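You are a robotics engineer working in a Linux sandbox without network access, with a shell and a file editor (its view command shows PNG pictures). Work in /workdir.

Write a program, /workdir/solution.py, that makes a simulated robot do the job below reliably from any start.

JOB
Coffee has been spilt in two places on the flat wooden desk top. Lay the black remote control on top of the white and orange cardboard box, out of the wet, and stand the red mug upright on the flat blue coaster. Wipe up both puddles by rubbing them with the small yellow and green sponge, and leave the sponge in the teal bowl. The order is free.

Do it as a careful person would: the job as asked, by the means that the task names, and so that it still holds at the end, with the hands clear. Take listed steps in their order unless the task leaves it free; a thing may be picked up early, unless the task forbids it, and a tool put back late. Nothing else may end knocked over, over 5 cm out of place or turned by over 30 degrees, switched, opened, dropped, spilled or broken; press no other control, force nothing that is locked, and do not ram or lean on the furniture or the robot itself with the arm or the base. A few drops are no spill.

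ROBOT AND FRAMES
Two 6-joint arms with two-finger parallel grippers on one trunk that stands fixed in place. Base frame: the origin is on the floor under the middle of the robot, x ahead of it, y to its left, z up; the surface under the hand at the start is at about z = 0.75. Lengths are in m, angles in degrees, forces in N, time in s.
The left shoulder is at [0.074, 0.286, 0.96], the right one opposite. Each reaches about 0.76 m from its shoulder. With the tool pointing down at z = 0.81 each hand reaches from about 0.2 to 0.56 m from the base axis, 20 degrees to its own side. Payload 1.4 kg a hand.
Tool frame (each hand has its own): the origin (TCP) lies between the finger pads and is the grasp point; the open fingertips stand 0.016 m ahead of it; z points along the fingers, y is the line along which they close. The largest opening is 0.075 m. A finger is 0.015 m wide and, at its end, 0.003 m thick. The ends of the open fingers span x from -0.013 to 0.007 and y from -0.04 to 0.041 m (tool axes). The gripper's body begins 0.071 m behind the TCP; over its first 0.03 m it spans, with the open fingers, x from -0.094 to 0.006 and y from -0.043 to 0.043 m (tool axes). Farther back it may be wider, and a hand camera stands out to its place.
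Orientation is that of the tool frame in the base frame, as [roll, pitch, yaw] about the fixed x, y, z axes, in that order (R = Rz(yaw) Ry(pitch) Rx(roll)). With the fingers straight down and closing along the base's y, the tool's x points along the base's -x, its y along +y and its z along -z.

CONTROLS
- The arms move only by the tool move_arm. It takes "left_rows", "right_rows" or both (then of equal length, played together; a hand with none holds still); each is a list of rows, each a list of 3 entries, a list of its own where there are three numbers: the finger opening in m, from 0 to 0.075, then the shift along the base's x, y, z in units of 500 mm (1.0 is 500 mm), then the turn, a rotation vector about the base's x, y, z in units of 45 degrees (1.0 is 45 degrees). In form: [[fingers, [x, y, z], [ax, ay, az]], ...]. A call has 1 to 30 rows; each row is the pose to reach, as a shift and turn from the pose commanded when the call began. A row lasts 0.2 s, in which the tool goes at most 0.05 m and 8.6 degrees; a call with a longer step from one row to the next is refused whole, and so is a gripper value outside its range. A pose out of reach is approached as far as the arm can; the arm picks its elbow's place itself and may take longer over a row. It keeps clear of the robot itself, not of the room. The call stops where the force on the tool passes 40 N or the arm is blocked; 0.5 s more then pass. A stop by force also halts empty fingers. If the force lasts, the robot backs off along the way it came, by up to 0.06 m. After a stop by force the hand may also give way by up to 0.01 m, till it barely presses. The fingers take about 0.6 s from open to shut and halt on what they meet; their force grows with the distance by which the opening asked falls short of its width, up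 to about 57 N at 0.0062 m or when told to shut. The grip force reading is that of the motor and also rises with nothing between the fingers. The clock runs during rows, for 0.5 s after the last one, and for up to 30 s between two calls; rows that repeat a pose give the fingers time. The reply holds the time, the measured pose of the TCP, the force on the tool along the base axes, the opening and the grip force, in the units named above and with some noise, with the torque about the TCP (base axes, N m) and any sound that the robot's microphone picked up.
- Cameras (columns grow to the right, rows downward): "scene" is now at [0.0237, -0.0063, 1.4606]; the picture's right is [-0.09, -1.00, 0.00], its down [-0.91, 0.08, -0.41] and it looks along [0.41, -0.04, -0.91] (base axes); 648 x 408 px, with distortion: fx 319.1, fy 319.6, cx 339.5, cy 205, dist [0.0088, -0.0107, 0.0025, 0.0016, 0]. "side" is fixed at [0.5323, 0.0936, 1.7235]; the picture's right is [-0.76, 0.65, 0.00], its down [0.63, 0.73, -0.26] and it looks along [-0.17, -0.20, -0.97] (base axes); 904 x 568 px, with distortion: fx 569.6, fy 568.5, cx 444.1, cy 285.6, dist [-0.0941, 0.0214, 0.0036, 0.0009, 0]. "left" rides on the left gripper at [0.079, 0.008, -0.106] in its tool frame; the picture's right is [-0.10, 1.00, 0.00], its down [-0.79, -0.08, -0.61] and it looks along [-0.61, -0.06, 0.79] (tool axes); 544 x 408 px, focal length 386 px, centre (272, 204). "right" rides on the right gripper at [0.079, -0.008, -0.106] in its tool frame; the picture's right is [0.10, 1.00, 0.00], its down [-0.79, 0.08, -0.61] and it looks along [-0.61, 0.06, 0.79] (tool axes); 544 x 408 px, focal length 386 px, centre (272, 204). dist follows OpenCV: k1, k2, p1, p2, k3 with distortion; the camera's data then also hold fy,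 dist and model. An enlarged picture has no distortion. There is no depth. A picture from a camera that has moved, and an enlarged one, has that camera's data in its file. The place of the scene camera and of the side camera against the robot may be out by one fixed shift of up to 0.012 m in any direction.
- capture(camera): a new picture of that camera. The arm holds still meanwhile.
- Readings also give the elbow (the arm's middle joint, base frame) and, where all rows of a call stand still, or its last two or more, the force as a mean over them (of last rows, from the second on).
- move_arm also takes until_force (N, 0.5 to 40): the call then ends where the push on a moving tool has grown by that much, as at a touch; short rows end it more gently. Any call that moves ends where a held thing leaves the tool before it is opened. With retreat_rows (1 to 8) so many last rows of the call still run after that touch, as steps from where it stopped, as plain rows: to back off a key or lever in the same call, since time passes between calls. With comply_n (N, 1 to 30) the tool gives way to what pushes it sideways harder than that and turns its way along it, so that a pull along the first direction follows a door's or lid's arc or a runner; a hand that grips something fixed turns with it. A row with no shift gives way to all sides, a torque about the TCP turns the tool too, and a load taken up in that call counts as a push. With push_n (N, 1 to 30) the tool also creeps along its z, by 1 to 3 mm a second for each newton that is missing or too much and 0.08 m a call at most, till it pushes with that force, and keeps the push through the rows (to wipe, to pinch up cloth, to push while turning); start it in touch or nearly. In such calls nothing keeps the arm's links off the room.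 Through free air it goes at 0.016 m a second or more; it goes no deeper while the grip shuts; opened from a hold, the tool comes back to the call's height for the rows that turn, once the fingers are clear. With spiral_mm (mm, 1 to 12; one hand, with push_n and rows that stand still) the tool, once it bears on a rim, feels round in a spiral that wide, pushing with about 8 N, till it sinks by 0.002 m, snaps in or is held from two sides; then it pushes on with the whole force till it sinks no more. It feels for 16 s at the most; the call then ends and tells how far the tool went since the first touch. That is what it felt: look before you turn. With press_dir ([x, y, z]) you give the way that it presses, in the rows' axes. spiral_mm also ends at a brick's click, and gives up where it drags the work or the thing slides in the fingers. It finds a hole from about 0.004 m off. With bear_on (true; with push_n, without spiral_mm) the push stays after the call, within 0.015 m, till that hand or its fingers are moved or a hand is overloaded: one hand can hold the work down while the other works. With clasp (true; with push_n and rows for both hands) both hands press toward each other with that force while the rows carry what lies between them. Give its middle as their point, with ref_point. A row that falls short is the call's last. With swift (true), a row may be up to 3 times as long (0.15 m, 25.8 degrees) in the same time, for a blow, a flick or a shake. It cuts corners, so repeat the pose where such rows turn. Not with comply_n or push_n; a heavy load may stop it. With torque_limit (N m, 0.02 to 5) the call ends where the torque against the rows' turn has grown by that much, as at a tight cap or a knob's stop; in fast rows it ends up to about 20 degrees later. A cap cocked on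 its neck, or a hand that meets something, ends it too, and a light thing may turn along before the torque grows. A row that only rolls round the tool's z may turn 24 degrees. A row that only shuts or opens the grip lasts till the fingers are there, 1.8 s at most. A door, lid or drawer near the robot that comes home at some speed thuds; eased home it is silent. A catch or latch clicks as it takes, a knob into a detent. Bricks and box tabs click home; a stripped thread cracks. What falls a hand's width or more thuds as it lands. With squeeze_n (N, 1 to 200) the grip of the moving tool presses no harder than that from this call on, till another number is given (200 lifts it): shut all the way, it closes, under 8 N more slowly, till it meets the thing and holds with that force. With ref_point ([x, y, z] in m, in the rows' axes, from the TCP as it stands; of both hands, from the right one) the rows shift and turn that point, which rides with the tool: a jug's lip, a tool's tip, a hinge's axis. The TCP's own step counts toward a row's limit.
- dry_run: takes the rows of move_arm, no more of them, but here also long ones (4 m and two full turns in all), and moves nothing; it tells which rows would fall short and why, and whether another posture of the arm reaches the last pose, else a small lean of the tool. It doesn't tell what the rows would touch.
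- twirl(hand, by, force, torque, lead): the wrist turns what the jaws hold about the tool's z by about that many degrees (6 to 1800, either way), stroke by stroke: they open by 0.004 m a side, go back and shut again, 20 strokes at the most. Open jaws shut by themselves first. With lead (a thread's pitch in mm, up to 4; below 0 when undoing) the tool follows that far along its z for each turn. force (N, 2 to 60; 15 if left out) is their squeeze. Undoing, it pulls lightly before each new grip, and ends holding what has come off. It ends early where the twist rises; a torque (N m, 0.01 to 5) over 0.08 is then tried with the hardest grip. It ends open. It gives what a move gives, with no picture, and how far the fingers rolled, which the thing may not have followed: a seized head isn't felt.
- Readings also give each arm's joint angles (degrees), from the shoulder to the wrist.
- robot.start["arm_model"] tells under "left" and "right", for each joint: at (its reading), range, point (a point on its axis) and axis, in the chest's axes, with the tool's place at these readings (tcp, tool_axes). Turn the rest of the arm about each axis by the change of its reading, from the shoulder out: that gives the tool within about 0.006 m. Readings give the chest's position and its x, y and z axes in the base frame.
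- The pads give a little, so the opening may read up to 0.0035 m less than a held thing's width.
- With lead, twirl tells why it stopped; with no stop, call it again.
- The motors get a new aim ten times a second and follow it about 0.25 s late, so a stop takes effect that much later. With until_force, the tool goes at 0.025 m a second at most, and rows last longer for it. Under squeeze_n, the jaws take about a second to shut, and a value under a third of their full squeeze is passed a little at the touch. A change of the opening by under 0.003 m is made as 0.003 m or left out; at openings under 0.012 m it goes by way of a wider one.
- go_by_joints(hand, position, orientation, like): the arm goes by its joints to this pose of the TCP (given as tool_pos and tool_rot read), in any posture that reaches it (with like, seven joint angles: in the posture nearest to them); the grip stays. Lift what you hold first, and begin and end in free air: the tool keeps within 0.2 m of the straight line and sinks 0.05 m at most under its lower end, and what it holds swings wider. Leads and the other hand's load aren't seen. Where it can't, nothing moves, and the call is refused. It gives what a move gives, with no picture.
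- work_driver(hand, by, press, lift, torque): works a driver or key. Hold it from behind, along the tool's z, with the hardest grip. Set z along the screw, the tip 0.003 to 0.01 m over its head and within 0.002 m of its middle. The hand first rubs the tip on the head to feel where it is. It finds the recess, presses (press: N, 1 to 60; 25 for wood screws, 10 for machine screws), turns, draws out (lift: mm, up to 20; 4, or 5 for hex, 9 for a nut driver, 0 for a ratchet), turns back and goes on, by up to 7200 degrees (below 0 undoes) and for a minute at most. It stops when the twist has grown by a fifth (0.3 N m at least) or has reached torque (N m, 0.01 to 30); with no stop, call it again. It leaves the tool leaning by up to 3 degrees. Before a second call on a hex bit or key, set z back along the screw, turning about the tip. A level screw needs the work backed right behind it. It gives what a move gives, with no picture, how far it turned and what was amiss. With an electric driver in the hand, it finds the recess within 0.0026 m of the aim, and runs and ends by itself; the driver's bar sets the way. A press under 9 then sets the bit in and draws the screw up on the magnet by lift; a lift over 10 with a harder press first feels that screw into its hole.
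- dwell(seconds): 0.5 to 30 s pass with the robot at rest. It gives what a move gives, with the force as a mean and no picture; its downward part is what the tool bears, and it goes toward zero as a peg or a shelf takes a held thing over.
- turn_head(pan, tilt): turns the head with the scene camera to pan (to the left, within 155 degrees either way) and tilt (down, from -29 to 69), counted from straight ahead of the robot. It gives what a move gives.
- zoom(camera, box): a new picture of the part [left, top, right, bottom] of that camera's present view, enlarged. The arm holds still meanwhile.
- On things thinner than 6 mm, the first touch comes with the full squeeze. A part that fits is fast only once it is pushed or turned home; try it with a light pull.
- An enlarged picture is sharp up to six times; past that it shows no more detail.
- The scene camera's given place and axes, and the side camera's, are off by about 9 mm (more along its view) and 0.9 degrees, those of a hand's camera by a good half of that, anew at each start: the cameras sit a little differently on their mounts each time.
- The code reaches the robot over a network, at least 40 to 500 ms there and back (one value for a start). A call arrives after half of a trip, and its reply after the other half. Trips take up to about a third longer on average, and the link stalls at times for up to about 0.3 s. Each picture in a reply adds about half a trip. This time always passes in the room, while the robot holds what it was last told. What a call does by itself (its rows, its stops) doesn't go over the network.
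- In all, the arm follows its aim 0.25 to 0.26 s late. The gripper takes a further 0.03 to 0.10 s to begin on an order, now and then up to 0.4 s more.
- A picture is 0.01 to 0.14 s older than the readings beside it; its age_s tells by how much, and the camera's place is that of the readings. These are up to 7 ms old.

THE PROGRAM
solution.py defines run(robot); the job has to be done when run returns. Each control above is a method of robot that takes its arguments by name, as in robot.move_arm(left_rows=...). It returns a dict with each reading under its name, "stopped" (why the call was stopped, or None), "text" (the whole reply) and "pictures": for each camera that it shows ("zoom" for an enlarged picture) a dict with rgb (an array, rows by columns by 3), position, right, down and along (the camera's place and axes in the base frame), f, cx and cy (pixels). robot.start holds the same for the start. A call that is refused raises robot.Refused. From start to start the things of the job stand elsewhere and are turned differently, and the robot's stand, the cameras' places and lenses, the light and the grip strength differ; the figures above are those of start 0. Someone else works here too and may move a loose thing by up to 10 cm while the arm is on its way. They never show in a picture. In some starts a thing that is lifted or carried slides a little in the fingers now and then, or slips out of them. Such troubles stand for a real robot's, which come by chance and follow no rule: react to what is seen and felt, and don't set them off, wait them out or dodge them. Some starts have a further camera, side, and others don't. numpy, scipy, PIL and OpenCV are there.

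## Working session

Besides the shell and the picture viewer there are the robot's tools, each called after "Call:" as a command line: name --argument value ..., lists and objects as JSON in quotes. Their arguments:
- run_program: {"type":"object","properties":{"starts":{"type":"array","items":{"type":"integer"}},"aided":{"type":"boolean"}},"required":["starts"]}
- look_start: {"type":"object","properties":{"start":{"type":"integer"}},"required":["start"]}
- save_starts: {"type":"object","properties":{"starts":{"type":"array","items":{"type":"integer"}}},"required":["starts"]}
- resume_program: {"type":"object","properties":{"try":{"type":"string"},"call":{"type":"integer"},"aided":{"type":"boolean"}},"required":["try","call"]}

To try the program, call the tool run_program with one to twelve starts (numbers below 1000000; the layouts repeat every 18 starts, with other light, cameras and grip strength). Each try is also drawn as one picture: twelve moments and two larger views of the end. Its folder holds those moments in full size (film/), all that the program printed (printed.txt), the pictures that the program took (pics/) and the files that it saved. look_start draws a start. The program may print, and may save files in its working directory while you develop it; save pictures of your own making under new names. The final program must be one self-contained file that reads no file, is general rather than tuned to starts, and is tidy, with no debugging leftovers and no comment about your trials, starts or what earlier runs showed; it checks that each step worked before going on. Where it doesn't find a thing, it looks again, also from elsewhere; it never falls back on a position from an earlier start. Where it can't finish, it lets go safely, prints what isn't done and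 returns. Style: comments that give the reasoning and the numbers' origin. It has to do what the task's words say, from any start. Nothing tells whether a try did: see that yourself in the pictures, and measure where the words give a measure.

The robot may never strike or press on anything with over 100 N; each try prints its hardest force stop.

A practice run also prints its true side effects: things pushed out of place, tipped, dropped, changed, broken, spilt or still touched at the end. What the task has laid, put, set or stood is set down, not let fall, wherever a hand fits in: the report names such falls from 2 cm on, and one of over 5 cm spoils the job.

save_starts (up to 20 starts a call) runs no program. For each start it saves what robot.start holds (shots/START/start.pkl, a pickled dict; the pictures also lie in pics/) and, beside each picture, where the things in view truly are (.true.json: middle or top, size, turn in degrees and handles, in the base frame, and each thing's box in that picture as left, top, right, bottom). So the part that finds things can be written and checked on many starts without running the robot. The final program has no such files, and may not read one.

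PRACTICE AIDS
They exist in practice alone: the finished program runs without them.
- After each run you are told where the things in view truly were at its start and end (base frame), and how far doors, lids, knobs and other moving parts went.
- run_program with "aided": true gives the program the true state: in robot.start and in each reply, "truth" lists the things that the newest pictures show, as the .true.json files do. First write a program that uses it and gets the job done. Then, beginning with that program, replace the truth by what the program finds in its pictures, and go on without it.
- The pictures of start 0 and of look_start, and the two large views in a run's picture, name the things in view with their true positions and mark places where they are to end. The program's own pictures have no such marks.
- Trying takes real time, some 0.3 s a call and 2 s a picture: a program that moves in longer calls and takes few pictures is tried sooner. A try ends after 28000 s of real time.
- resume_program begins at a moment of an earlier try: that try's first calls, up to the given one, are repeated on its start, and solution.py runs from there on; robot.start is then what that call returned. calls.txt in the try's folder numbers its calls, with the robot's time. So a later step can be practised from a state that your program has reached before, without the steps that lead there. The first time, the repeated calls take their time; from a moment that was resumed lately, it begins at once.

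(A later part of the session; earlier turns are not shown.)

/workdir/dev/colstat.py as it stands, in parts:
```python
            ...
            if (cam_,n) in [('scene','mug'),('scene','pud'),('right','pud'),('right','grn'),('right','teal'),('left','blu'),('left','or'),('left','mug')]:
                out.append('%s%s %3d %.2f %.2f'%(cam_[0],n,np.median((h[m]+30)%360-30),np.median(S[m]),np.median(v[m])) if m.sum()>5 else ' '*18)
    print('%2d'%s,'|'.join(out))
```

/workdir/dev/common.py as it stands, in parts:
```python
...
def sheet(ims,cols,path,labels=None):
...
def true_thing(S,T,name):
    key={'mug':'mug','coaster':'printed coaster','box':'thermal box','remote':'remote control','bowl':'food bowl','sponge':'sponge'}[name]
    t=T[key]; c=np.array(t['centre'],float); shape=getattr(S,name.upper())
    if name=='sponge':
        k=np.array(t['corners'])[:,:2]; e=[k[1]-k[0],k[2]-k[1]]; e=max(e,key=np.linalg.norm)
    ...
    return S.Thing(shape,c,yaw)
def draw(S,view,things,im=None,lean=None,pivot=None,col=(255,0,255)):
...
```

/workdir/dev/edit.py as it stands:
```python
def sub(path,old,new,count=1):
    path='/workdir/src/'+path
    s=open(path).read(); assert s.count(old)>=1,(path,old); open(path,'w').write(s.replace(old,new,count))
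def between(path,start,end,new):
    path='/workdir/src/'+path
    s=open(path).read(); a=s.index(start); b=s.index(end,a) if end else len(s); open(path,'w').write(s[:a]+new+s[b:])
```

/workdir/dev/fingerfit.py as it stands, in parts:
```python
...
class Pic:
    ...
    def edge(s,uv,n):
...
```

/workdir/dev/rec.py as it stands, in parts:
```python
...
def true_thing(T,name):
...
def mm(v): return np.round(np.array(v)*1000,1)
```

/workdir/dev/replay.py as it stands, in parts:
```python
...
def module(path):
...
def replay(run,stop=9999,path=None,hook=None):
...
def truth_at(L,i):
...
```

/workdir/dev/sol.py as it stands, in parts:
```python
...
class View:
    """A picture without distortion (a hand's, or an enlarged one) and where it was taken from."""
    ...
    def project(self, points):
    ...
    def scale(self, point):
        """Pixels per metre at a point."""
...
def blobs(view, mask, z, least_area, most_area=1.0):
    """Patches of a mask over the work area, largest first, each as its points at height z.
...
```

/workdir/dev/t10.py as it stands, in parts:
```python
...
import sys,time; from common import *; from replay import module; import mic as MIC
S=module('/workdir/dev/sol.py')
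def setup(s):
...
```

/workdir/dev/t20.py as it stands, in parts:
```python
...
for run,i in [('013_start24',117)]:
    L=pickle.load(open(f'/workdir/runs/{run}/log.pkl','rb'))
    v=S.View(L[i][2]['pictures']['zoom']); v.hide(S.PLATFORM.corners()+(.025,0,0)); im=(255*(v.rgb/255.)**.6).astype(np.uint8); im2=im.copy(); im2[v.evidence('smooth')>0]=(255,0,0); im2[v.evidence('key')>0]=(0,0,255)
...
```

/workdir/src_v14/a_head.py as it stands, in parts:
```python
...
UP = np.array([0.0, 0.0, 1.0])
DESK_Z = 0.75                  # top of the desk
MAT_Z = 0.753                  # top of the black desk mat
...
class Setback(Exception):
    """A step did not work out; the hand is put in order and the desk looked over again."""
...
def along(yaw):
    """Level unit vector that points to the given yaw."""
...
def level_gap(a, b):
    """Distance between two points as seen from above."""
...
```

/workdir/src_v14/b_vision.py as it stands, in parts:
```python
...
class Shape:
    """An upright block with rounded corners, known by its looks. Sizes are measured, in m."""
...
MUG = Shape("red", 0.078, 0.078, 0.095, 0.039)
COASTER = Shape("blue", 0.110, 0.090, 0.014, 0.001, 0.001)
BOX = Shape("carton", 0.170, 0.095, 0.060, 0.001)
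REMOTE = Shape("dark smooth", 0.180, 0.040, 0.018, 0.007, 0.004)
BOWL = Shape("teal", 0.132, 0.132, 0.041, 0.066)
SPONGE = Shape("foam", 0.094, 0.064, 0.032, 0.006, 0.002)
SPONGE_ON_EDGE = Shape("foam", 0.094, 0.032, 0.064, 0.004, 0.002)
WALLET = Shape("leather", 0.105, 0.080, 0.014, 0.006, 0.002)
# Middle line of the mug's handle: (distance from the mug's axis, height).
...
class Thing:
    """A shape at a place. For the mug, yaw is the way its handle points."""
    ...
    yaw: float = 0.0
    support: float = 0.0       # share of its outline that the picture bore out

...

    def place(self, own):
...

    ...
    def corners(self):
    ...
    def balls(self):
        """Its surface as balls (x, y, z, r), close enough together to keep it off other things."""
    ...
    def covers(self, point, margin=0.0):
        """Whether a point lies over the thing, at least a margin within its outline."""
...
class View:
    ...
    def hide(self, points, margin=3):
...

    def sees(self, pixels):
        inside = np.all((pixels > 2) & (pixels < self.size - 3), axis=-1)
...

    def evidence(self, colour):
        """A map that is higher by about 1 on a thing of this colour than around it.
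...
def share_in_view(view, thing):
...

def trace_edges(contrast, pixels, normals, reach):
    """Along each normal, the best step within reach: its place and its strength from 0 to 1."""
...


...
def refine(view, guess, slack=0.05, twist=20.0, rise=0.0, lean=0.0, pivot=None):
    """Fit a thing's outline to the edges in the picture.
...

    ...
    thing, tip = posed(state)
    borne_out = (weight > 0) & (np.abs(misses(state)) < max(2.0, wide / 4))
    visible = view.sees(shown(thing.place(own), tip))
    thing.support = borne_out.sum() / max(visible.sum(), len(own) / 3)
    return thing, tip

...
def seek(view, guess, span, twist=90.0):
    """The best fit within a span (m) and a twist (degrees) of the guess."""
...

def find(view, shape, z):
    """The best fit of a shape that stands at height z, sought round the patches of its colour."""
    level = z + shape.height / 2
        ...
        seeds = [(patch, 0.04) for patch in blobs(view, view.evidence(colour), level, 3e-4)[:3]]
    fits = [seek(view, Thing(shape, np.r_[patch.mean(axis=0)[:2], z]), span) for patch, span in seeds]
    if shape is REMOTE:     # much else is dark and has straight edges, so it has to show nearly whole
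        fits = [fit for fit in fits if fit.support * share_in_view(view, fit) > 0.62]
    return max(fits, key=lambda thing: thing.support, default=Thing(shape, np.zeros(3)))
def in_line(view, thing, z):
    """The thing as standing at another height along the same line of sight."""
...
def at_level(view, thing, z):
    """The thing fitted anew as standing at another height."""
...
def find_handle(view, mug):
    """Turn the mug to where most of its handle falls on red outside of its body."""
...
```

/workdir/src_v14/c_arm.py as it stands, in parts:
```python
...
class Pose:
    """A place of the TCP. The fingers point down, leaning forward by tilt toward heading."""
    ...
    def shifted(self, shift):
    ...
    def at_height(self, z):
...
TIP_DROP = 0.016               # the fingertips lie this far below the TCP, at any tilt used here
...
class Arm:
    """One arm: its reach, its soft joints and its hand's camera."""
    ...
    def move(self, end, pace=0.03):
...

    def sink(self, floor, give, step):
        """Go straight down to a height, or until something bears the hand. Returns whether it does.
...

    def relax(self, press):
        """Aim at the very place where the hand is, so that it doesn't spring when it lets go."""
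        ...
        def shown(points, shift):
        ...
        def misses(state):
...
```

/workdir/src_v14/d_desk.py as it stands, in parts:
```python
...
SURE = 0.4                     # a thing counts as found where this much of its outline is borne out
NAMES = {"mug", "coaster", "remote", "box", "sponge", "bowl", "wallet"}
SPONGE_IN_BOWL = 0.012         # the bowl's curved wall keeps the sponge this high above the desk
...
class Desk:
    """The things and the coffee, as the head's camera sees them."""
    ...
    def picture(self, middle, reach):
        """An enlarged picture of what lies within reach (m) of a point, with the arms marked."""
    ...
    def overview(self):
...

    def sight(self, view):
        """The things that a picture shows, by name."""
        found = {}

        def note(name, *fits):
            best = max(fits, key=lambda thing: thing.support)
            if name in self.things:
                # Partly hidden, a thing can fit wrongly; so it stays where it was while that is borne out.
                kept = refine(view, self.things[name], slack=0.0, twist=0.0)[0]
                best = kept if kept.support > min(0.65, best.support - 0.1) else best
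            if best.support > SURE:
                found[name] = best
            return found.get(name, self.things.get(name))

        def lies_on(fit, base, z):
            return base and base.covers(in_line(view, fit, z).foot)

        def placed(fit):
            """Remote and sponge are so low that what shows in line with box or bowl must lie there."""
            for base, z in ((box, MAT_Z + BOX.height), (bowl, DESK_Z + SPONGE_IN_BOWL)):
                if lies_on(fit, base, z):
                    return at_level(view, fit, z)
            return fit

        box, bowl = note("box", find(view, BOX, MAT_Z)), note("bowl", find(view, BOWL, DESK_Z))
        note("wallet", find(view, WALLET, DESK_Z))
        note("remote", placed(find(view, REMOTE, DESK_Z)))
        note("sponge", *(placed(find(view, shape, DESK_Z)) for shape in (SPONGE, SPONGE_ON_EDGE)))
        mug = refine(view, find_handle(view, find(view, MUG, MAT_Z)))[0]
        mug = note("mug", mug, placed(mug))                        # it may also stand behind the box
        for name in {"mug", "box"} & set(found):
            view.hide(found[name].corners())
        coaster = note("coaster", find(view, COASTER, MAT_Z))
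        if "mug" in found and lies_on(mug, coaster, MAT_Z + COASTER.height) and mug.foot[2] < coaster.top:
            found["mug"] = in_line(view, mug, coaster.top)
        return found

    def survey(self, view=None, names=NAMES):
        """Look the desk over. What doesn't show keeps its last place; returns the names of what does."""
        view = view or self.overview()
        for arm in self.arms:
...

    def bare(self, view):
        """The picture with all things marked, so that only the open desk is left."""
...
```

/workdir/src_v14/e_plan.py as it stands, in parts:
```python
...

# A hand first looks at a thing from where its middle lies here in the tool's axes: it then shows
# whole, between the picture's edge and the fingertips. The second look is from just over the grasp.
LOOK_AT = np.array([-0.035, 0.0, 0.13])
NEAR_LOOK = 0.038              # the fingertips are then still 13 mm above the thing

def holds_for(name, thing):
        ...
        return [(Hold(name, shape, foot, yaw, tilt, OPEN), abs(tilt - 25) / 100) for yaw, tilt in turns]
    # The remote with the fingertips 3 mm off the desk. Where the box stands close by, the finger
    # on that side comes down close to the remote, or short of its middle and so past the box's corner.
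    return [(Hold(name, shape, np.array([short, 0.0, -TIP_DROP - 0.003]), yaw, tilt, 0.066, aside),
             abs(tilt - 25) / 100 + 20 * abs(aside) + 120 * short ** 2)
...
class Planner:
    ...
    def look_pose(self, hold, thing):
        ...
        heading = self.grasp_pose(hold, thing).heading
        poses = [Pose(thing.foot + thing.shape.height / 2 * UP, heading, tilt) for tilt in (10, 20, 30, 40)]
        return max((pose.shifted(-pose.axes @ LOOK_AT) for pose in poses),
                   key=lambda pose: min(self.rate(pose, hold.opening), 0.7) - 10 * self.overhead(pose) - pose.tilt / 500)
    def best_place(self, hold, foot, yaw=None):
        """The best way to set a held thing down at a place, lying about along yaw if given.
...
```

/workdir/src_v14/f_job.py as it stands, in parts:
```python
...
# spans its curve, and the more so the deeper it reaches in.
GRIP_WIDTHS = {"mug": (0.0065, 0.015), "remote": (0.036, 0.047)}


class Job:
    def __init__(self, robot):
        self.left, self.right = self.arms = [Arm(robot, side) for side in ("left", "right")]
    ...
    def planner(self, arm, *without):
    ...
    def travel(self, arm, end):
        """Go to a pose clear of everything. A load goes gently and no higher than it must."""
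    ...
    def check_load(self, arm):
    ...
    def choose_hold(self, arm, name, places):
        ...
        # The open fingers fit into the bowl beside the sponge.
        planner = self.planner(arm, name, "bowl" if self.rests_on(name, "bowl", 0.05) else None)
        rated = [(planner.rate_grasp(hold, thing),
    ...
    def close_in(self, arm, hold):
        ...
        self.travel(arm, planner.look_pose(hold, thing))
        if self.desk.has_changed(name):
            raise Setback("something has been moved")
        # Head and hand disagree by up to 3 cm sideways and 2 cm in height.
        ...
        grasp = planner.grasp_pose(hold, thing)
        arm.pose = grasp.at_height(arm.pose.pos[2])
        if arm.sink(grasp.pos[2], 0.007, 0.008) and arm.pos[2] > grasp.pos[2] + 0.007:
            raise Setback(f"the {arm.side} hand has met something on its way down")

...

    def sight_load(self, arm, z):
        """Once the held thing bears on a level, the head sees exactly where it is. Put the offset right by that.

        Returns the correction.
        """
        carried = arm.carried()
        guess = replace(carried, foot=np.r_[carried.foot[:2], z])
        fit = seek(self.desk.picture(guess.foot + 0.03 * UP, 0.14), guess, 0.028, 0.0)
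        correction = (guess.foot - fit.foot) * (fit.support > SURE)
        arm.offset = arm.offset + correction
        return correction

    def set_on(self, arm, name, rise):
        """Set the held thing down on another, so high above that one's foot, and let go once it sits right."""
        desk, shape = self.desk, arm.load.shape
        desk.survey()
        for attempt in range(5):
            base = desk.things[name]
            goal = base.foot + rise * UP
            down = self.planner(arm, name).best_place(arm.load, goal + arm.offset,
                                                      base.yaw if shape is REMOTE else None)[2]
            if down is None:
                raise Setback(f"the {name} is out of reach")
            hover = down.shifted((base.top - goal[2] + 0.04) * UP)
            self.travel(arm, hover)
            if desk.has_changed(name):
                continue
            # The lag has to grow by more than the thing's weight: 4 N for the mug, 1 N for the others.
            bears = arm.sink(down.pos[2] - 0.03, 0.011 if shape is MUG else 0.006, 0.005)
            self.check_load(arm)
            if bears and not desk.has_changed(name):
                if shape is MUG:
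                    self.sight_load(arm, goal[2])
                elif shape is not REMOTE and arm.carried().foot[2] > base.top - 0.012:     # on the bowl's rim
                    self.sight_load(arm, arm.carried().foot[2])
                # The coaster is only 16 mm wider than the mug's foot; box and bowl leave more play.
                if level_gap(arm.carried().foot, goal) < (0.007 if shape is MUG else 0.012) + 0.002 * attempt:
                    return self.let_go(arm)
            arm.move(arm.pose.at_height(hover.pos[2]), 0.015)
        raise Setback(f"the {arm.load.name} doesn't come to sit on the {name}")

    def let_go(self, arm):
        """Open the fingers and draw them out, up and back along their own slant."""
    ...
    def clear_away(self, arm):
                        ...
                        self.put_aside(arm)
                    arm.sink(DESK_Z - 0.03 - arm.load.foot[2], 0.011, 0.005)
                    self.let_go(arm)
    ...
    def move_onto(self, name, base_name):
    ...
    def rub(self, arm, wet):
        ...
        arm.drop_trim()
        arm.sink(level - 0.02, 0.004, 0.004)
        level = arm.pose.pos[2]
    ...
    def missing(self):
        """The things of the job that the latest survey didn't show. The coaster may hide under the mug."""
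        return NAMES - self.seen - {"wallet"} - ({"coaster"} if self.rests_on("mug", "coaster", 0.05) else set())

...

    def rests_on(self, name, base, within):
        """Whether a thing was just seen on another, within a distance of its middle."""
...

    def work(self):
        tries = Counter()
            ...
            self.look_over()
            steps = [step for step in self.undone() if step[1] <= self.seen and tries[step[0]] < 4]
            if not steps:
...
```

```bash
cd /workdir/dev; cat > /tmp/e1.py <<'EOF'
import sys; sys.path.insert(0,'/workdir/dev')
from edit import *
sub('b_vision.py','WALLET = Shape("leather", 0.105, 0.080, 0.014, 0.006, 0.002)','WALLET = Shape("leather", 0.100, 0.069, 0.013, 0.004, 0.002)')
sub('b_vision.py','''    def sees(self, pixels):''','''    def reveal(self, *colours):
        """The arm is marked generously; where these colours show, on both sides of an edge, it isn't there."""
        plain = np.max([self.evidence(colour) for colour in colours], axis=0).astype(np.uint8)
        self.hidden &= 1 - cv2.erode(cv2.dilate(plain, np.ones((9, 9), np.uint8)), np.ones((15, 15), np.uint8))

    def sees(self, pixels):''')
sub('b_vision.py','''def trace_edges(''','''def borne_out(view, thing):
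    """The share of a fit's whole outline, hidden parts included, that the picture bears out."""
    return thing.support * share_in_view(view, thing)


def trace_edges(''')
sub('b_vision.py','''    borne_out = (weight > 0) & (np.abs(misses(state)) < max(2.0, wide / 4))
    visible = view.sees(shown(thing.place(own), tip))
    thing.support = borne_out.sum() / max(visible.sum(), len(own) / 3)''','''    matched = (weight > 0) & (np.abs(misses(state)) < max(2.0, wide / 4))
    visible = view.sees(shown(thing.place(own), tip))
    thing.support = matched.sum() / max(visible.sum(), len(own) / 3)''')
sub('b_vision.py','''    support: float = 0.0       # share of its outline that the picture bore out''','''    support: float = 0.0       # share of its outline in view that the picture bore out''')
sub('b_vision.py','''def find(view, shape, z):
    """The best fit of a shape that stands at height z, sought round the patches of its colour."""''','''def find(view, shape, z, placed=lambda fit: fit):
    """The best fit of a shape, sought round the patches of its colour.

    It is taken to stand at height z; placed may put each fit on whatever it lies on.
    """''')
sub('b_vision.py','''    fits = [seek(view, Thing(shape, np.r_[patch.mean(axis=0)[:2], z]), span) for patch, span in seeds]''','''    fits = [placed(seek(view, Thing(shape, np.r_[patch.mean(axis=0)[:2], z]), span)) for patch, span in seeds]''')
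sub('b_vision.py','if fit.support * share_in_view(view, fit) > 0.62]','if borne_out(view, fit) > 0.62]')

between('c_arm.py','    def sink(','    def relax(','''    def sink(self, floor, press, step):
        """Go straight down to a height, or until something bears the hand. Returns whether it does.

        All joints keep turning the same way, so their friction drags the hand by the same
        amount at each step; making up for it keeps the hand on its line within a millimetre.
        The force reading is mostly that friction, but the arm is a spring of about 0.45 N/mm.
        Friction alone holds the hand above its aim by 16 mm per metre of reach at the most,
        so a lag that exceeds this by press (m) tells of a touch.
        """
        most = 0.016 * level_gap(self.pos, self.base) + press
        while self.pos[2] > floor + 0.001:
            self.trim_pos = self.trim_pos + np.clip(self.pose.pos - self.pos, -0.008, 0.008) * (1, 1, 0)
            self.play([self.pose.shifted(-np.clip(self.pos[2] - floor, 0.002, step) * UP)])
            lag = self.pos - self.aim_pos
            if lag[2] > most or np.linalg.norm(lag[:2]) > 0.024:
                return True
        return False

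''')

between('d_desk.py','    def sight(','    def bare(','''    def sight(self, view):
        """The things that a picture shows, by name, and the names of those whose last place it shows empty."""
        found, gone = {}, set()

        def note(name, *fits):
            best = max(fits, key=lambda thing: thing.support)
            if name in self.things:
                # Partly hidden, a thing can fit wrongly. So it stays where it was unless clearly more
                # speaks for another place, and much more if that is farther than anybody moves it.
                kept = refine(view, self.things[name], slack=0.0, twist=0.0)[0]
                needed = max(borne_out(view, kept) + 0.1, 0.5 * (level_gap(best.foot, kept.foot) > 0.13))
                if kept.support > 0.65 or borne_out(view, best) < needed:
                    best = kept
                    if kept.support < 0.25 and share_in_view(view, kept) > 0.6:
                        gone.add(name)
            if best.support > SURE:
                found[name] = best
            return found.get(name, self.things.get(name))

        def lies_on(fit, base, z):
            return base and base.covers(in_line(view, fit, z).foot)

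        def placed(fit):
            """Remote and sponge are so low that what shows in line with box or bowl must lie there."""
            for base, z in ((box, MAT_Z + BOX.height), (bowl, DESK_Z + SPONGE_IN_BOWL)):
                if lies_on(fit, base, z):
                    return at_level(view, fit, z)
            return fit

        box, bowl = note("box", find(view, BOX, MAT_Z)), note("bowl", find(view, BOWL, DESK_Z))
        note("wallet", find(view, WALLET, DESK_Z))
        note("remote", find(view, REMOTE, DESK_Z, placed))
        note("sponge", *(find(view, shape, DESK_Z, placed) for shape in (SPONGE, SPONGE_ON_EDGE)))
        mug = refine(view, find_handle(view, find(view, MUG, MAT_Z)))[0]
        mug = note("mug", mug, placed(mug))                        # it may also stand behind the box
        for name in {"mug", "box"} & set(found):
            view.hide(found[name].corners())
        coaster = note("coaster", find(view, COASTER, MAT_Z))
        if "mug" in found and lies_on(mug, coaster, MAT_Z + COASTER.height) and mug.foot[2] < coaster.top:
            found["mug"] = in_line(view, mug, coaster.top)
        return found, gone

    def survey(self, view=None, names=NAMES):
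        """Look the desk over. What is hidden keeps its last place; returns the names of what shows."""
        view = view or self.overview()
        for arm in self.arms:
            if arm.load:
                view.hide(arm.carried().balls()[:, :3], 6)
                names = names - {arm.load.name}
        found, gone = self.sight(view)
        self.things = {name: thing for name, thing in self.things.items() if name not in gone & names}
        self.things.update({name: found[name] for name in names & set(found)})
        return names & set(found)

    def has_changed(self):
        """Whether a new survey shows something moved, or gone from its place."""
        before = dict(self.things)
        self.survey()
        return any(name not in self.things or level_gap(was.foot, self.things[name].foot) > 0.012
                   for name, was in before.items())

''')

sub('e_plan.py','''# A hand first looks at a thing from where its middle lies here in the tool's axes: it then shows
# whole, between the picture's edge and the fingertips. The second look is from just over the grasp.''','''# A hand first looks at a thing from where this point of the tool's axes lies 45 mm beyond the
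# thing's near end: it then shows whole. The second look is from just over the grasp.''')
sub('e_plan.py','''NEAR_LOOK = 0.038              # the fingertips are then still 13 mm above the thing''','''NEAR_LOOK = 0.040              # the fingertips are then still 17 mm above the thing''')
sub('e_plan.py','''        poses = [Pose(thing.foot + thing.shape.height / 2 * UP, heading, tilt) for tilt in (10, 20, 30, 40)]
''','''        point = thing.foot + thing.shape.height / 2 * UP - max(thing.shape.length / 2 - 0.045, 0) * along(heading)
        poses = [Pose(point, heading, tilt) for tilt in (10, 20, 30, 40)]
''')
sub('e_plan.py','''    # The remote with the fingertips 3 mm off the desk. Where''','''    # The remote with the fingertips down on the desk. Where''')
sub('e_plan.py','np.array([short, 0.0, -TIP_DROP - 0.003])','np.array([short, 0.0, -TIP_DROP])')

sub('f_job.py','''GRIP_WIDTHS = {"mug": (0.0065, 0.015), "remote": (0.036, 0.047)}
''','''GRIP_WIDTHS = {"mug": (0.0065, 0.015), "remote": (0.036, 0.047)}
# How far the hand is pressed on to set a thing down (m, see Arm.sink). The mug's 4 N make it hang
# some 20 mm below its aim, so the coaster bears most of them before the press comes up to zero.
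PRESS = {"mug": -0.007, "remote": 0.003, "sponge": 0.005}
''')
sub('f_job.py','''self.rests_on(name, "bowl", 0.05)''','''self.rests_on(name, "bowl")''')
sub('f_job.py','''        if self.desk.has_changed(name):
            raise Setback("something has been moved")''','''        if self.desk.has_changed():
            raise Setback("something has been moved")''')
sub('f_job.py','''        arm.pose = grasp.at_height(arm.pose.pos[2])
        if arm.sink(grasp.pos[2], 0.007, 0.008) and arm.pos[2] > grasp.pos[2] + 0.007:
''','''        arm.move(grasp.at_height(arm.pose.pos[2]))
        # The remote is thinner than the camera's sense of height is good, so the fingertips feel for the desk.
        floor = grasp.pos[2] - (0.012 if name == "remote" else 0.0)
        if arm.sink(floor, 0.005, 0.008) and arm.pos[2] > grasp.pos[2] + 0.012:
''')
between('f_job.py','    def sight_load(','    def let_go(','''    def sight_load(self, arm, z):
        """Once the held thing bears on a level, the head sees exactly where it is. Put the offset right by that.

        Returns the correction. The readings are within 2 cm, and a fit of a thing so largely
        hidden is only trusted with half of what shows borne out.
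        """
        carried = arm.carried()
        guess = replace(carried, foot=np.r_[carried.foot[:2], z])
        view = self.desk.picture(guess.foot + 0.03 * UP, 0.14)
        view.reveal(guess.shape.looks, "blue", "teal")
        fit = seek(view, guess, 0.02, 0.0)
        correction = (guess.foot - fit.foot) * (fit.support > 0.48 and level_gap(guess.foot, fit.foot) < 0.026)
        arm.offset = arm.offset + correction
        return correction

    def set_on(self, arm, name, rise):
        """Set the held thing down on another, so high above that one's foot, and let go once it sits right."""
        desk, load = self.desk, arm.load
        desk.survey()
        for attempt in range(5):
            base = desk.place_of(name)
            goal = base.foot + rise * UP
            down = self.planner(arm, name).best_place(load, goal + arm.offset,
                                                      base.yaw if load.shape is REMOTE else None)[2]
            if down is None:
                raise Setback(f"the {name} is out of reach")
            hover = down.shifted((base.top - goal[2] + 0.04) * UP)
            self.travel(arm, hover)
            if desk.has_changed():
                continue
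            bears = arm.sink(down.pos[2] - 0.03, PRESS[load.name] + 0.001 * attempt, 0.005)
            self.check_load(arm)
            if bears and not desk.has_changed():
                # Heights read true within 15 mm. If it is higher, it has caught on the bowl's rim or on the box.
                caught = arm.carried().foot[2] > goal[2] + 0.02
                if load.shape is MUG or (caught and load.shape is not REMOTE):
                    self.sight_load(arm, arm.carried().foot[2] if caught else goal[2])
                # The coaster is only 16 mm wider than the mug's foot; box and bowl leave more play.
                play = (0.008 if load.shape is MUG else 0.012) + 0.002 * attempt
                if not caught and level_gap(arm.carried().foot, goal) < play:
                    return self.let_go(arm)
            arm.move(arm.pose.at_height(hover.pos[2]), 0.015)
        raise Setback(f"the {load.name} doesn't come to sit on the {name}")

''')
sub('d_desk.py','''    def has_changed(self):''','''    def place_of(self, name):
        if name not in self.things:
            raise Setback(f"the {name} is gone from its place")
        return self.things[name]

    def has_changed(self):''')
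sub('f_job.py','arm.sink(DESK_Z - 0.03 - arm.load.foot[2], 0.011, 0.005)','arm.sink(DESK_Z - 0.03 - arm.load.foot[2], PRESS[arm.load.name] + 0.003, 0.005)')
sub('f_job.py','arm.sink(level - 0.02, 0.004, 0.004)','arm.sink(level - 0.02, 0.003, 0.004)')
sub('f_job.py','self.rests_on("mug", "coaster", 0.05)','self.rests_on("mug", "coaster")')
between('f_job.py','    def rests_on(','    def work(','''    def rests_on(self, name, base, margin=0.0):
        """Whether a thing was just seen on another, with its middle at least a margin inside that one's edge."""
        things = self.desk.things
        return (name in self.seen and {name, base} <= set(things) and things[base].covers(things[name].foot, margin)
                and (base == "bowl" or things[name].foot[2] > things[base].top - 0.003))

    def undone(self):
        """The steps that the latest survey shows not to be done: (words, things needed, action).

        The margins are the radius of the mug's foot and half the width of remote and sponge.
        """
        steps = []
        if not self.rests_on("mug", "coaster", 0.033):
            steps.append(("standing the mug on the coaster", {"mug", "coaster"},
                          lambda: self.move_onto("mug", "coaster")))
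        if not self.rests_on("remote", "box", 0.020):
            steps.append(("laying the remote on the box", {"remote", "box"},
                          lambda: self.move_onto("remote", "box")))
        if not self.dry or not self.rests_on("sponge", "bowl", 0.032):
            steps.append(("leaving the sponge in the bowl" if self.dry else "wiping up the coffee",
                          {"sponge", "bowl"}, self.use_sponge))
        return steps

''')
sub('f_job.py','tries[step[0]] < 4]','tries[step[0]] < 6]')
EOF
python /tmp/e1.py && bash build.sh && cat t19.py t10.py
```

```text
"""new survey on the logged overviews"""
from replay import *
import glob,time
for run in sys.argv[1:]:
    S0,L,job,_=replay(run,9); nearer=job.desk.nearer
    S=module('/workdir/dev/sol.py'); D=S.Desk.__new__(S.Desk); D.things={}; D.arms=[]
    z=[i for i,e in enumerate(L) if e[0]=='zoom']; box=L[z[0]][1]['box']; base=None; t0=time.time(); n=0
    for i in z[1:]:
        if L[i][1]['box']!=box: continue
        prev=[e for e in L[:i] if e[0]=='move_arm'][-1][2]
        if min(prev['left_tool_pos'][2],prev['right_tool_pos'][2])<.95: continue
        v=S.View(L[i][2]['pictures']['zoom']); v.pos=v.pos+nearer*job.desk.whole.axes[:,2]; v.hide(S.PLATFORM.corners()+(.025,0,0))
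        seen=D.survey(v); T=truth_at(L,i); n+=1
        err={k:(D.things[k].foot-true_thing(S,T,k).foot) for k in D.things if k!='wallet'}
        if base is None: base=np.median(list(err.values()),axis=0)*(1,1,0)
        bad={k:((e-base)*1000).round().astype(int).tolist() for k,e in err.items() if np.linalg.norm(e-base)>.011}
        low={k:round(D.things[k].support,2) for k in seen if D.things[k].support<.66}
        if bad or low or len(seen)<7: print(run,i,'miss',S.NAMES-seen,'bad',bad,'low',low)
    print(run,n,'%.1fs each'%((time.time()-t0)/n),flush=True)
"""kinematic run of the left arm's two steps on the true layouts: gaps to the microphone, joint margins"""
import sys,time; from common import *; from replay import module; import mic as MIC
S=module('/workdir/dev/sol.py')
def setup(s):
    st=load(s); T=truth(s)
    class R: start=st
    job=S.Job.__new__(S.Job); job.left,job.right=job.arms=[S.Arm(R,x) for x in('left','right')]
    class D: things={n:true_thing(S,T,n) for n in('mug','coaster','box','remote','bowl','sponge')}
    job.desk=D; D.has_changed=staticmethod(lambda n:False); D.survey=staticmethod(lambda:0); job.seen=set(); return job
def sim(job,s,verbose=False):
    arm=job.left; M=MIC.mic(s); log=[]; phase=['']
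    def play(poses):
        for p in poses:
            pos=arm.drawn_in(p.pos,p.axes); log.append((phase[0],MIC.gap(MIC.balls(arm,pos,p.axes),M),arm.posture(p)[0],p))
        arm.pose=poses[-1]; arm.pos=arm.pose.pos; arm.axes=arm.pose.axes
    arm.play=play; job.check_load=lambda a:None; arm.play([job.parked(arm)]); info=[]
    def take(a,hold):
        t=job.desk.things[hold.name]; pl=job.planner(a,hold.name); a.width=hold.opening
        phase[0]=hold.name[0]+'-to'; job.travel(a,job.planner(a).look_pose(hold,t)); info.append(f'L{a.pose.tilt:.0f}'); a.move(pl.grasp_pose(hold,t).shifted(.038*S.UP)); a.move(pl.grasp_pose(hold,t))
        a.load=hold; job.desk.things.pop(hold.name); a.width=0.008 if hold.name=='mug' else .04; a.move(a.pose.shifted(.045*S.UP)); phase[0]=hold.name[0]+'-carry'
        info.append(f't{hold.tilt} s{np.sign(hold.foot[1]):.0f} h{a.pose.heading:.0f}')
    def land(z,*x): a=arm; a.move(a.pose.at_height(z+.03)); info.append(f'>h{a.pose.heading:.0f}'); phase[0]=a.load.name[0]+'-back'; a.width=a.load.opening; return True
    job.take=take; arm.sink=land; job.sight_load=lambda a,z:None; arm.holds=lambda:False
    for n,b in(('mug','coaster'),('remote','box')):
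        job.move_onto(n,b); job.clear_away(arm)
    out=''
    for ph in dict.fromkeys(l[0] for l in log if l[0]):
        l=[x for x in log if x[0]==ph]; out+=f' {ph} {min(x[1] for x in l)*1000:4.0f}/{min(x[2] for x in l):2.0f}/{len(l):2d}'
    if verbose:
        for x in log: print(x[0],round(x[1]*1000),round(x[2]),x[3].pos.round(3),round(x[3].heading),round(x[3].tilt))
    return out,info,log
if __name__=='__main__':
  for s in map(int,sys.argv[1:]) if sys.argv[1:] else range(18):
    t=time.time(); out,info,log=sim(setup(s),s,len(sys.argv)==2); print(f'{s:2d}',out,*info,f'{time.time()-t:.0f}s')
```

```bash
cd /workdir/dev; cat > /tmp/e2.py <<'EOF'
import sys; sys.path.insert(0,'/workdir/dev')
from edit import *
sub('d_desk.py','''            best = max(fits, key=lambda thing: thing.support)
            if name in self.things:
''','''            best, kept = max(fits, key=lambda thing: thing.support), None
            if name in self.things:
''')
sub('d_desk.py','''                    best = kept
                    if kept.support < 0.25 and share_in_view(view, kept) > 0.6:
                        gone.add(name)
            if best.support > SURE:
                found[name] = best
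''','''                    best = kept
            if best.support > SURE:
                found[name] = best
            elif kept and kept.support < 0.25 and share_in_view(view, kept) > 0.6:
                gone.add(name)
''')
EOF
python /tmp/e2.py; bash build.sh; cat > t22.py <<'EOF'
"""the new survey, run in the shadow of logged runs: reports changes and wrong places"""
from replay import *
import io,contextlib,copy
N=module('/workdir/dev/sol.py')
for run in sys.argv[1:]:
    out=[]; cnt=[0]
    def hook(S,R):
        D=N.Desk.__new__(N.Desk); D.things={}; g=S.Desk.survey; st={'base':None,'load':None}
        def conv(t): return N.Thing(next(getattr(N,n) for n in('MUG','REMOTE','SPONGE') if getattr(S,n) is t.shape),t.foot,t.yaw)
        def survey(self,view=None,names=S.NAMES):
            view=view or self.overview(); v=N.View.__new__(N.View); v.__dict__.update(view.__dict__); v.hidden=view.hidden.copy(); D.arms=self.arms
            load=[a.load.name for a in self.arms if a.load]
            if load: D.things.pop(load[0],None); st['load']=load[0]
            elif st['load']:
                if st['load'] in self.things: D.things[st['load']]=conv(self.things[st['load']])
                st['load']=None
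            before=dict(D.things); seen=D.survey(v,names); T=truth_at(R.L,R.i); cnt[0]+=1
            err={k:(D.things[k].foot-true_thing(N,T,k).foot) for k in D.things if k!='wallet'}
            if st['base'] is None: st['base']=np.median(list(err.values()),axis=0)*(1,1,0)
            bad={k:((e-st['base'])*1000).round().astype(int).tolist() for k,e in err.items() if np.linalg.norm(e-st['base'])>.012}
            ch={k:('gone' if k not in D.things else round(N.level_gap(w.foot,D.things[k].foot)*1000)) for k,w in before.items() if k not in D.things or N.level_gap(w.foot,D.things[k].foot)>.012}
            parked=min(a.pos[2] for a in self.arms)>.97
            if bad or ch or (parked and len(seen)<7): out.append(f"{run} {R.i} {'parked' if parked else ''} miss {N.NAMES-seen} changed {ch} bad {bad}")
            return g(self,view,names)
        S.Desk.survey=survey
    with contextlib.redirect_stdout(io.StringIO()): replay(run,hook=hook)
    print('\n'.join(out+[f'{run} {cnt[0]} surveys']),flush=True)
EOF
(python t22.py 014_start19 014_start24 014_start29 014_start30 014_start32 014_start36 > /tmp/s1.txt 2>&1 &  python t22.py 014_start39 014_start40 014_start45 014_start52 014_start53 014_start57 > /tmp/s2.txt 2>&1; wait); cat /tmp/s1.txt /tmp/s2.txt
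```

```text
014_start19 84 parked miss set() changed {'remote': 14} bad {}
014_start19 172 parked miss set() changed {'sponge': 17} bad {}
014_start19 18 surveys
014_start24 47 parked miss set() changed {'mug': 19} bad {}
014_start24 97 parked miss {'mug'} changed {'mug': 'gone'} bad {}
014_start24 98 parked miss {'bowl', 'sponge', 'coaster', 'box', 'wallet', 'mug', 'remote'} changed {} bad {}
014_start24 99 parked miss {'bowl', 'sponge', 'coaster', 'box', 'wallet', 'mug', 'remote'} changed {} bad {}
014_start24 101 parked miss {'box', 'remote', 'bowl', 'sponge', 'coaster', 'wallet'} changed {} bad {'mug': [29, -19, 5]}
014_start24 105  miss {'mug'} changed {} bad {'mug': [29, -19, 5]}
014_start24 109 parked miss {'mug'} changed {'mug': 'gone'} bad {}
014_start24 110 parked miss {'bowl', 'sponge', 'coaster', 'box', 'wallet', 'mug', 'remote'} changed {} bad {}
014_start24 111 parked miss {'bowl', 'sponge', 'coaster', 'box', 'wallet', 'mug', 'remote'} changed {} bad {}
014_start24 113 parked miss {'box', 'remote', 'bowl', 'sponge', 'coaster', 'wallet'} changed {} bad {'mug': [29, -19, 5]}
014_start24 117  miss {'mug'} changed {} bad {'mug': [29, -19, 5]}
014_start24 121 parked miss {'mug'} changed {'mug': 'gone'} bad {}
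014_start24 122 parked miss {'bowl', 'sponge', 'coaster', 'box', 'wallet', 'mug', 'remote'} changed {} bad {}
014_start24 123 parked miss {'bowl', 'sponge', 'coaster', 'box', 'wallet', 'mug', 'remote'} changed {} bad {}
014_start24 125 parked miss {'box', 'remote', 'bowl', 'sponge', 'coaster', 'wallet'} changed {} bad {'mug': [28, -19, 5]}
014_start24 129  miss {'wallet', 'remote', 'coaster', 'mug'} changed {} bad {'mug': [28, -19, 5]}
014_start24 141  miss {'remote', 'mug', 'coaster', 'box'} changed {'mug': 'gone'} bad {}
014_start24 143  miss {'coaster', 'remote'} changed {} bad {'mug': [30, 20, 5]}
014_start24 145  miss {'coaster', 'remote'} changed {} bad {'mug': [30, 20, 5]}
014_start24 153  miss {'remote', 'coaster', 'mug'} changed {} bad {'mug': [30, 20, 5]}
014_start24 160 parked miss {'mug'} changed {} bad {'mug': [30, 20, 5]}
014_start24 161 parked miss {'bowl', 'sponge', 'coaster', 'box', 'wallet', 'mug', 'remote'} changed {'mug': 'gone'} bad {}
014_start24 162 parked miss {'bowl', 'sponge', 'coaster', 'box', 'wallet', 'mug', 'remote'} changed {} bad {}
014_start24 164 parked miss {'box', 'remote', 'bowl', 'sponge', 'coaster', 'wallet'} changed {} bad {'mug': [28, -19, 5]}
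014_start24 168 parked miss {'bowl', 'sponge', 'coaster', 'box', 'wallet', 'mug', 'remote'} changed {} bad {'mug': [28, -19, 5]}
014_start24 172  miss {'bowl', 'mug'} changed {'mug': 'gone'} bad {}
014_start24 255 parked miss {'mug'} changed {} bad {}
014_start24 256 parked miss {'bowl', 'sponge', 'coaster', 'box', 'wallet', 'mug', 'remote'} changed {} bad {}
014_start24 257 parked miss {'bowl', 'sponge', 'coaster', 'box', 'wallet', 'mug', 'remote'} changed {} bad {}
014_start24 259 parked miss {'box', 'remote', 'bowl', 'sponge', 'coaster', 'wallet'} changed {} bad {'mug': [28, -19, 5]}
014_start24 46 surveys
014_start29 13  miss {'coaster'} changed {'mug': 57} bad {}
014_start29 33 parked miss set() changed {'mug': 20} bad {}
014_start29 70 parked miss set() changed {'mug': 28} bad {}
014_start29 162 parked miss set() changed {'remote': 16} bad {}
014_start29 163 parked miss {'box', 'mug', 'bowl', 'sponge', 'coaster', 'wallet'} changed {} bad {}
014_start29 164 parked miss {'bowl', 'sponge', 'coaster', 'box', 'wallet', 'mug', 'remote'} changed {} bad {}
014_start29 166 parked miss {'bowl', 'sponge', 'coaster', 'box', 'wallet', 'mug', 'remote'} changed {'remote': 'gone'} bad {}
014_start29 170 parked miss {'bowl', 'sponge', 'coaster', 'box', 'wallet', 'mug', 'remote'} changed {} bad {}
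014_start29 260 parked miss {'box', 'mug', 'bowl', 'sponge', 'coaster', 'wallet'} changed {} bad {}
014_start29 261 parked miss {'bowl', 'sponge', 'coaster', 'box', 'wallet', 'mug', 'remote'} changed {} bad {}
014_start29 263 parked miss {'bowl', 'sponge', 'coaster', 'box', 'wallet', 'mug', 'remote'} changed {} bad {}
014_start29 267 parked miss {'bowl', 'sponge', 'coaster', 'box', 'wallet', 'mug', 'remote'} changed {} bad {}
014_start29 39 surveys
014_start30 22 surveys
014_start32 20 surveys
014_start36 99 parked miss set() changed {'remote': 14} bad {}
014_start36 189 parked miss set() changed {'sponge': 26} bad {'sponge': [-27, 7, -5]}
014_start36 20 surveys
014_start39 18 surveys
014_start40 21 surveys
014_start45 114 parked miss set() changed {'remote': 14} bad {}
014_start45 25 surveys
014_start52 22 surveys
014_start53 18 surveys
014_start57 166 parked miss set() changed {} bad {'sponge': [-8, 5, 16]}
014_start57 20 surveys
```

```bash
cd /workdir/dev; cat > t23.py <<'EOF'
from common import *
import sol as S
ims=[];labs=[];cases=[]
for run in sorted(glob.glob('/workdir/runs/01[34]_start*')):
    try: L=pickle.load(open(run+'/log.pkl','rb'))
    except Exception: continue
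    z=[i for i,e in enumerate(L) if e[0]=='zoom']; box=L[z[0]][1]['box']; i=[k for k in z if L[k][1]['box']==box][-1]
    T={}
    for n,k,r in L:
        if isinstance(r,dict):
            for t in r.get('truth') or []: T[t['name']]=t
    if 'sponge' not in T or np.hypot(*(np.array(T['sponge']['centre'])-T['food bowl']['centre'])[:2])>.05: continue
    cases.append((run[-11:],L[i][2]['pictures']['zoom'],T))
pickle.dump(cases,open('/tmp/bowl.pkl','wb'))
for run,p,T in cases:
    v=S.View(p); b=S.find(v,S.BOWL,.75); u,w=v.project(b.foot+.03*S.UP).astype(int)
    a=np.pad(v.rgb,((80,80),(80,80),(0,0)))[w+10:w+150,u+10:u+150]; e=np.pad(v.evidence('foam'),80)[w+10:w+150,u+10:u+150]
    ims.append(cv2.resize(np.hstack([a,np.dstack([e*255]*3).astype(np.uint8)]),None,fx=1.3,fy=1.3)); labs.append(run[1:3]+run[-2:])
sheet(ims,5,'a.png',labs)
EOF
python t23.py
```

```text
(no output)
```

View /workdir/dev/a.png

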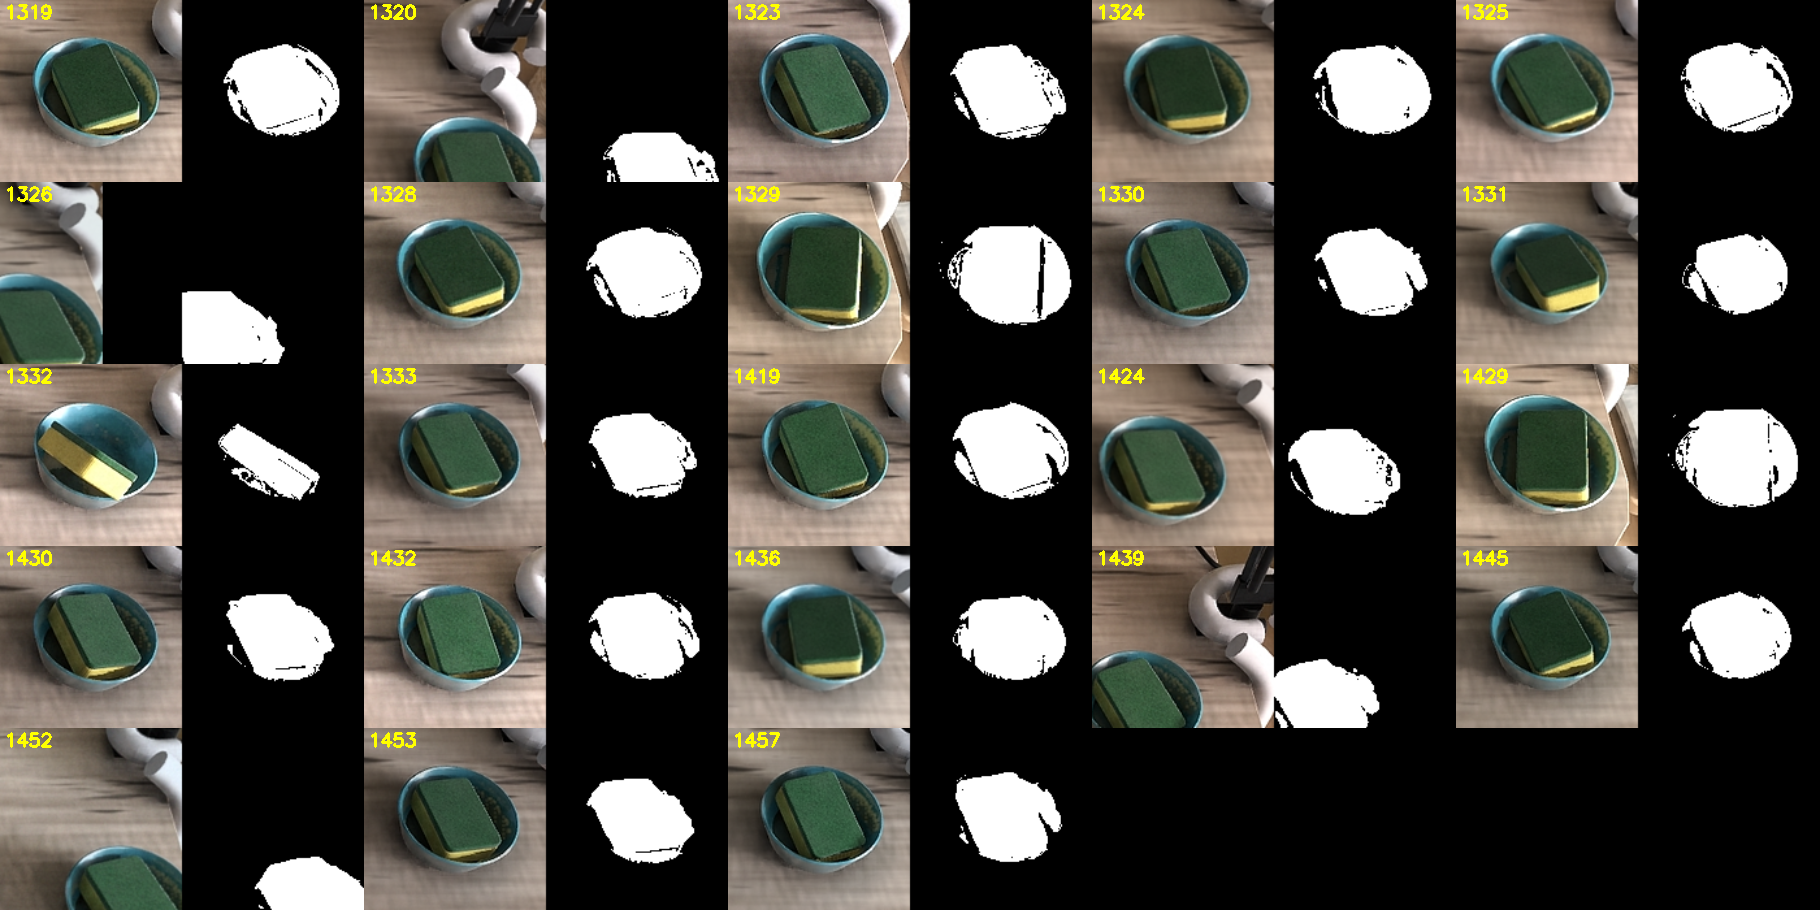

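```bash
cd /workdir/dev; cat > /tmp/e3.py <<'EOF'
import sys; sys.path.insert(0,'/workdir/dev')
from edit import *
sub('d_desk.py','''        note("sponge", *(find(view, shape, DESK_Z, placed) for shape in (SPONGE, SPONGE_ON_EDGE)))
''','''        sponge = note("sponge", *(find(view, shape, DESK_Z, placed) for shape in (SPONGE, SPONGE_ON_EDGE)))
        if bowl and ("sponge" not in found or bowl.covers(sponge.foot)):
            # The bowl's wall mirrors the sponge and so blurs its outline; there its colour has to tell.
            for patch in blobs(view, view.evidence("foam"), DESK_Z + 0.03, 2.5e-3):
                if bowl.covers(patch.mean(axis=0), 0.04):
                    found["sponge"] = Thing(SPONGE, bowl.foot + SPONGE_IN_BOWL * UP)
''')
sub('f_job.py','''        if not self.dry or not self.rests_on("sponge", "bowl", 0.032):
            steps.append(("leaving the sponge in the bowl" if self.dry else "wiping up the coffee",
                          {"sponge", "bowl"}, self.use_sponge))
''','''        if not self.dry or not self.rests_on("sponge", "bowl", 0.032):
            steps.append(("leaving the sponge in the bowl" if self.dry else "wiping up the coffee",
                          {"sponge", "bowl"}, self.use_sponge))
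''')
EOF
python /tmp/e3.py; bash build.sh; cat > t24.py <<'EOF'
from common import *
import sol as S
for run in sorted(glob.glob('/workdir/runs/01[34]_start*')):
    L=pickle.load(open(run+'/log.pkl','rb'))
    z=[i for i,e in enumerate(L) if e[0]=='zoom']; box=L[z[0]][1]['box']; i=[k for k in z if L[k][1]['box']==box][-1]
    v=S.View(L[z[0]][2]['pictures']['zoom']); b=S.find(v,S.BOWL,.75); out=run[-11:]
    for k in (z[0],i):
        v=S.View(L[k][2]['pictures']['zoom'])
        P=[p for p in S.blobs(v,v.evidence('foam'),.78,1e-5) if b.covers(p.mean(axis=0))]
        P2=[p for p in S.blobs(v,v.evidence('foam'),.78,2.5e-3) if b.covers(p.mean(axis=0),.04)]
        out+='  | '+(f'{len(P[0])/v.scale(b.foot)**2*1e4:5.1f}cm2 off {S.level_gap(P[0].mean(axis=0),b.foot)*1000:2.0f}' if P else ' '*15)+f' {len(P2)} bowl {S.refine(v,b,0,0)[0].support:.2f}'
    print(out)
EOF
python t24.py
```

```text
013_start19  |   0.3cm2 off 19 0 bowl 0.88  |  94.4cm2 off 12 1 bowl 0.60
013_start20  |                 0 bowl 0.81  |  84.4cm2 off  9 1 bowl 0.75
013_start23  |                 0 bowl 0.78  |  81.5cm2 off  5 1 bowl 0.78
013_start24  |   4.2cm2 off 38 0 bowl 0.77  |  90.0cm2 off 13 1 bowl 0.43
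013_start25  |                 0 bowl 0.50  |  82.6cm2 off  9 1 bowl 0.39
013_start26  |   0.9cm2 off 27 0 bowl 0.84  |  91.1cm2 off 10 1 bowl 0.73
013_start28  |   2.5cm2 off 24 0 bowl 0.88  |  88.7cm2 off 12 1 bowl 0.87
013_start29  |   7.3cm2 off 23 0 bowl 0.86  |  94.5cm2 off 11 1 bowl 0.51
013_start30  |   0.8cm2 off 40 0 bowl 0.93  |  86.3cm2 off  8 1 bowl 0.88
013_start31  |   2.0cm2 off 22 0 bowl 0.51  |  75.4cm2 off 16 1 bowl 0.28
013_start32  |                 0 bowl 0.86  |  43.5cm2 off 12 0 bowl 0.80
013_start33  |                 0 bowl 0.83  |  80.1cm2 off  6 1 bowl 0.83
014_start19  |   0.2cm2 off 47 0 bowl 0.92  |  97.7cm2 off 11 1 bowl 0.66
014_start24  |   4.3cm2 off 38 0 bowl 0.77  |  81.1cm2 off  5 1 bowl 0.63
014_start29  |   6.5cm2 off 24 0 bowl 0.87  |  96.3cm2 off 12 1 bowl 0.50
014_start30  |   0.3cm2 off 45 0 bowl 0.94  |  83.3cm2 off  7 1 bowl 0.88
014_start32  |                 0 bowl 0.87  |  88.0cm2 off  8 1 bowl 0.83
014_start36  |                 0 bowl 0.81  |  87.6cm2 off 12 1 bowl 0.77
014_start39  |   3.0cm2 off 24 0 bowl 0.70  |  83.2cm2 off  5 1 bowl 0.75
014_start40  |   6.5cm2 off 38 0 bowl 0.88  |   6.1cm2 off 37 0 bowl 0.88
014_start45  |   2.1cm2 off 24 0 bowl 0.88  |  84.5cm2 off 14 1 bowl 0.72
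014_start52  |   0.8cm2 off 41 0 bowl 0.65  |  95.7cm2 off  5 1 bowl 0.53
014_start53  |   0.3cm2 off 44 0 bowl 0.62  |  76.6cm2 off  7 1 bowl 0.57
014_start57  |   2.7cm2 off 41 0 bowl 0.90  |  87.0cm2 off  9 1 bowl 0.95
```

```bash
cd /workdir/dev; cat > t25.py <<'EOF'
from common import *
import sol as S
ims=[];labs=[]
for run in ['013_start25','013_start31','014_start52','014_start53','013_start24','014_start29','014_start39','014_start30']:
    L=pickle.load(open(f'/workdir/runs/{run}/log.pkl','rb'))
    z=[i for i,e in enumerate(L) if e[0]=='zoom']; box=L[z[0]][1]['box']; i=[k for k in z if L[k][1]['box']==box][-1]
    v=S.View(L[z[0]][2]['pictures']['zoom']); b=S.find(v,S.BOWL,.75); b2=S.refine(v,b,rise=.02)[0]; print(run,'%.2f %.2f'%(b.support,b2.support),b2.foot[2].round(3))
    for k in (z[0],i):
        v=S.View(L[k][2]['pictures']['zoom']); u,w=v.project(b.foot+.03*S.UP).astype(int)
        e=draw(S,v,[b2],np.dstack([v.evidence('teal')*255]*3).astype(np.uint8))
        cut=lambda a:np.pad(a,((80,80),(80,80),(0,0)))[w+15:w+145,u+15:u+145]
        ims.append(cv2.resize(np.hstack([cut(v.rgb),cut(e)]),None,fx=1.7,fy=1.7)); labs.append(run[1:3]+run[-2:])
sheet(ims,4,'a.png',labs)
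EOF
python t25.py
```

```text
013_start25 0.51 0.91 0.717
013_start31 0.50 0.93 0.723
014_start52 0.65 0.93 0.78
014_start53 0.65 0.93 0.728
013_start24 0.77 0.88 0.735
014_start29 0.87 0.89 0.74
014_start39 0.72 0.89 0.73
014_start30 0.94 0.87 0.761
```

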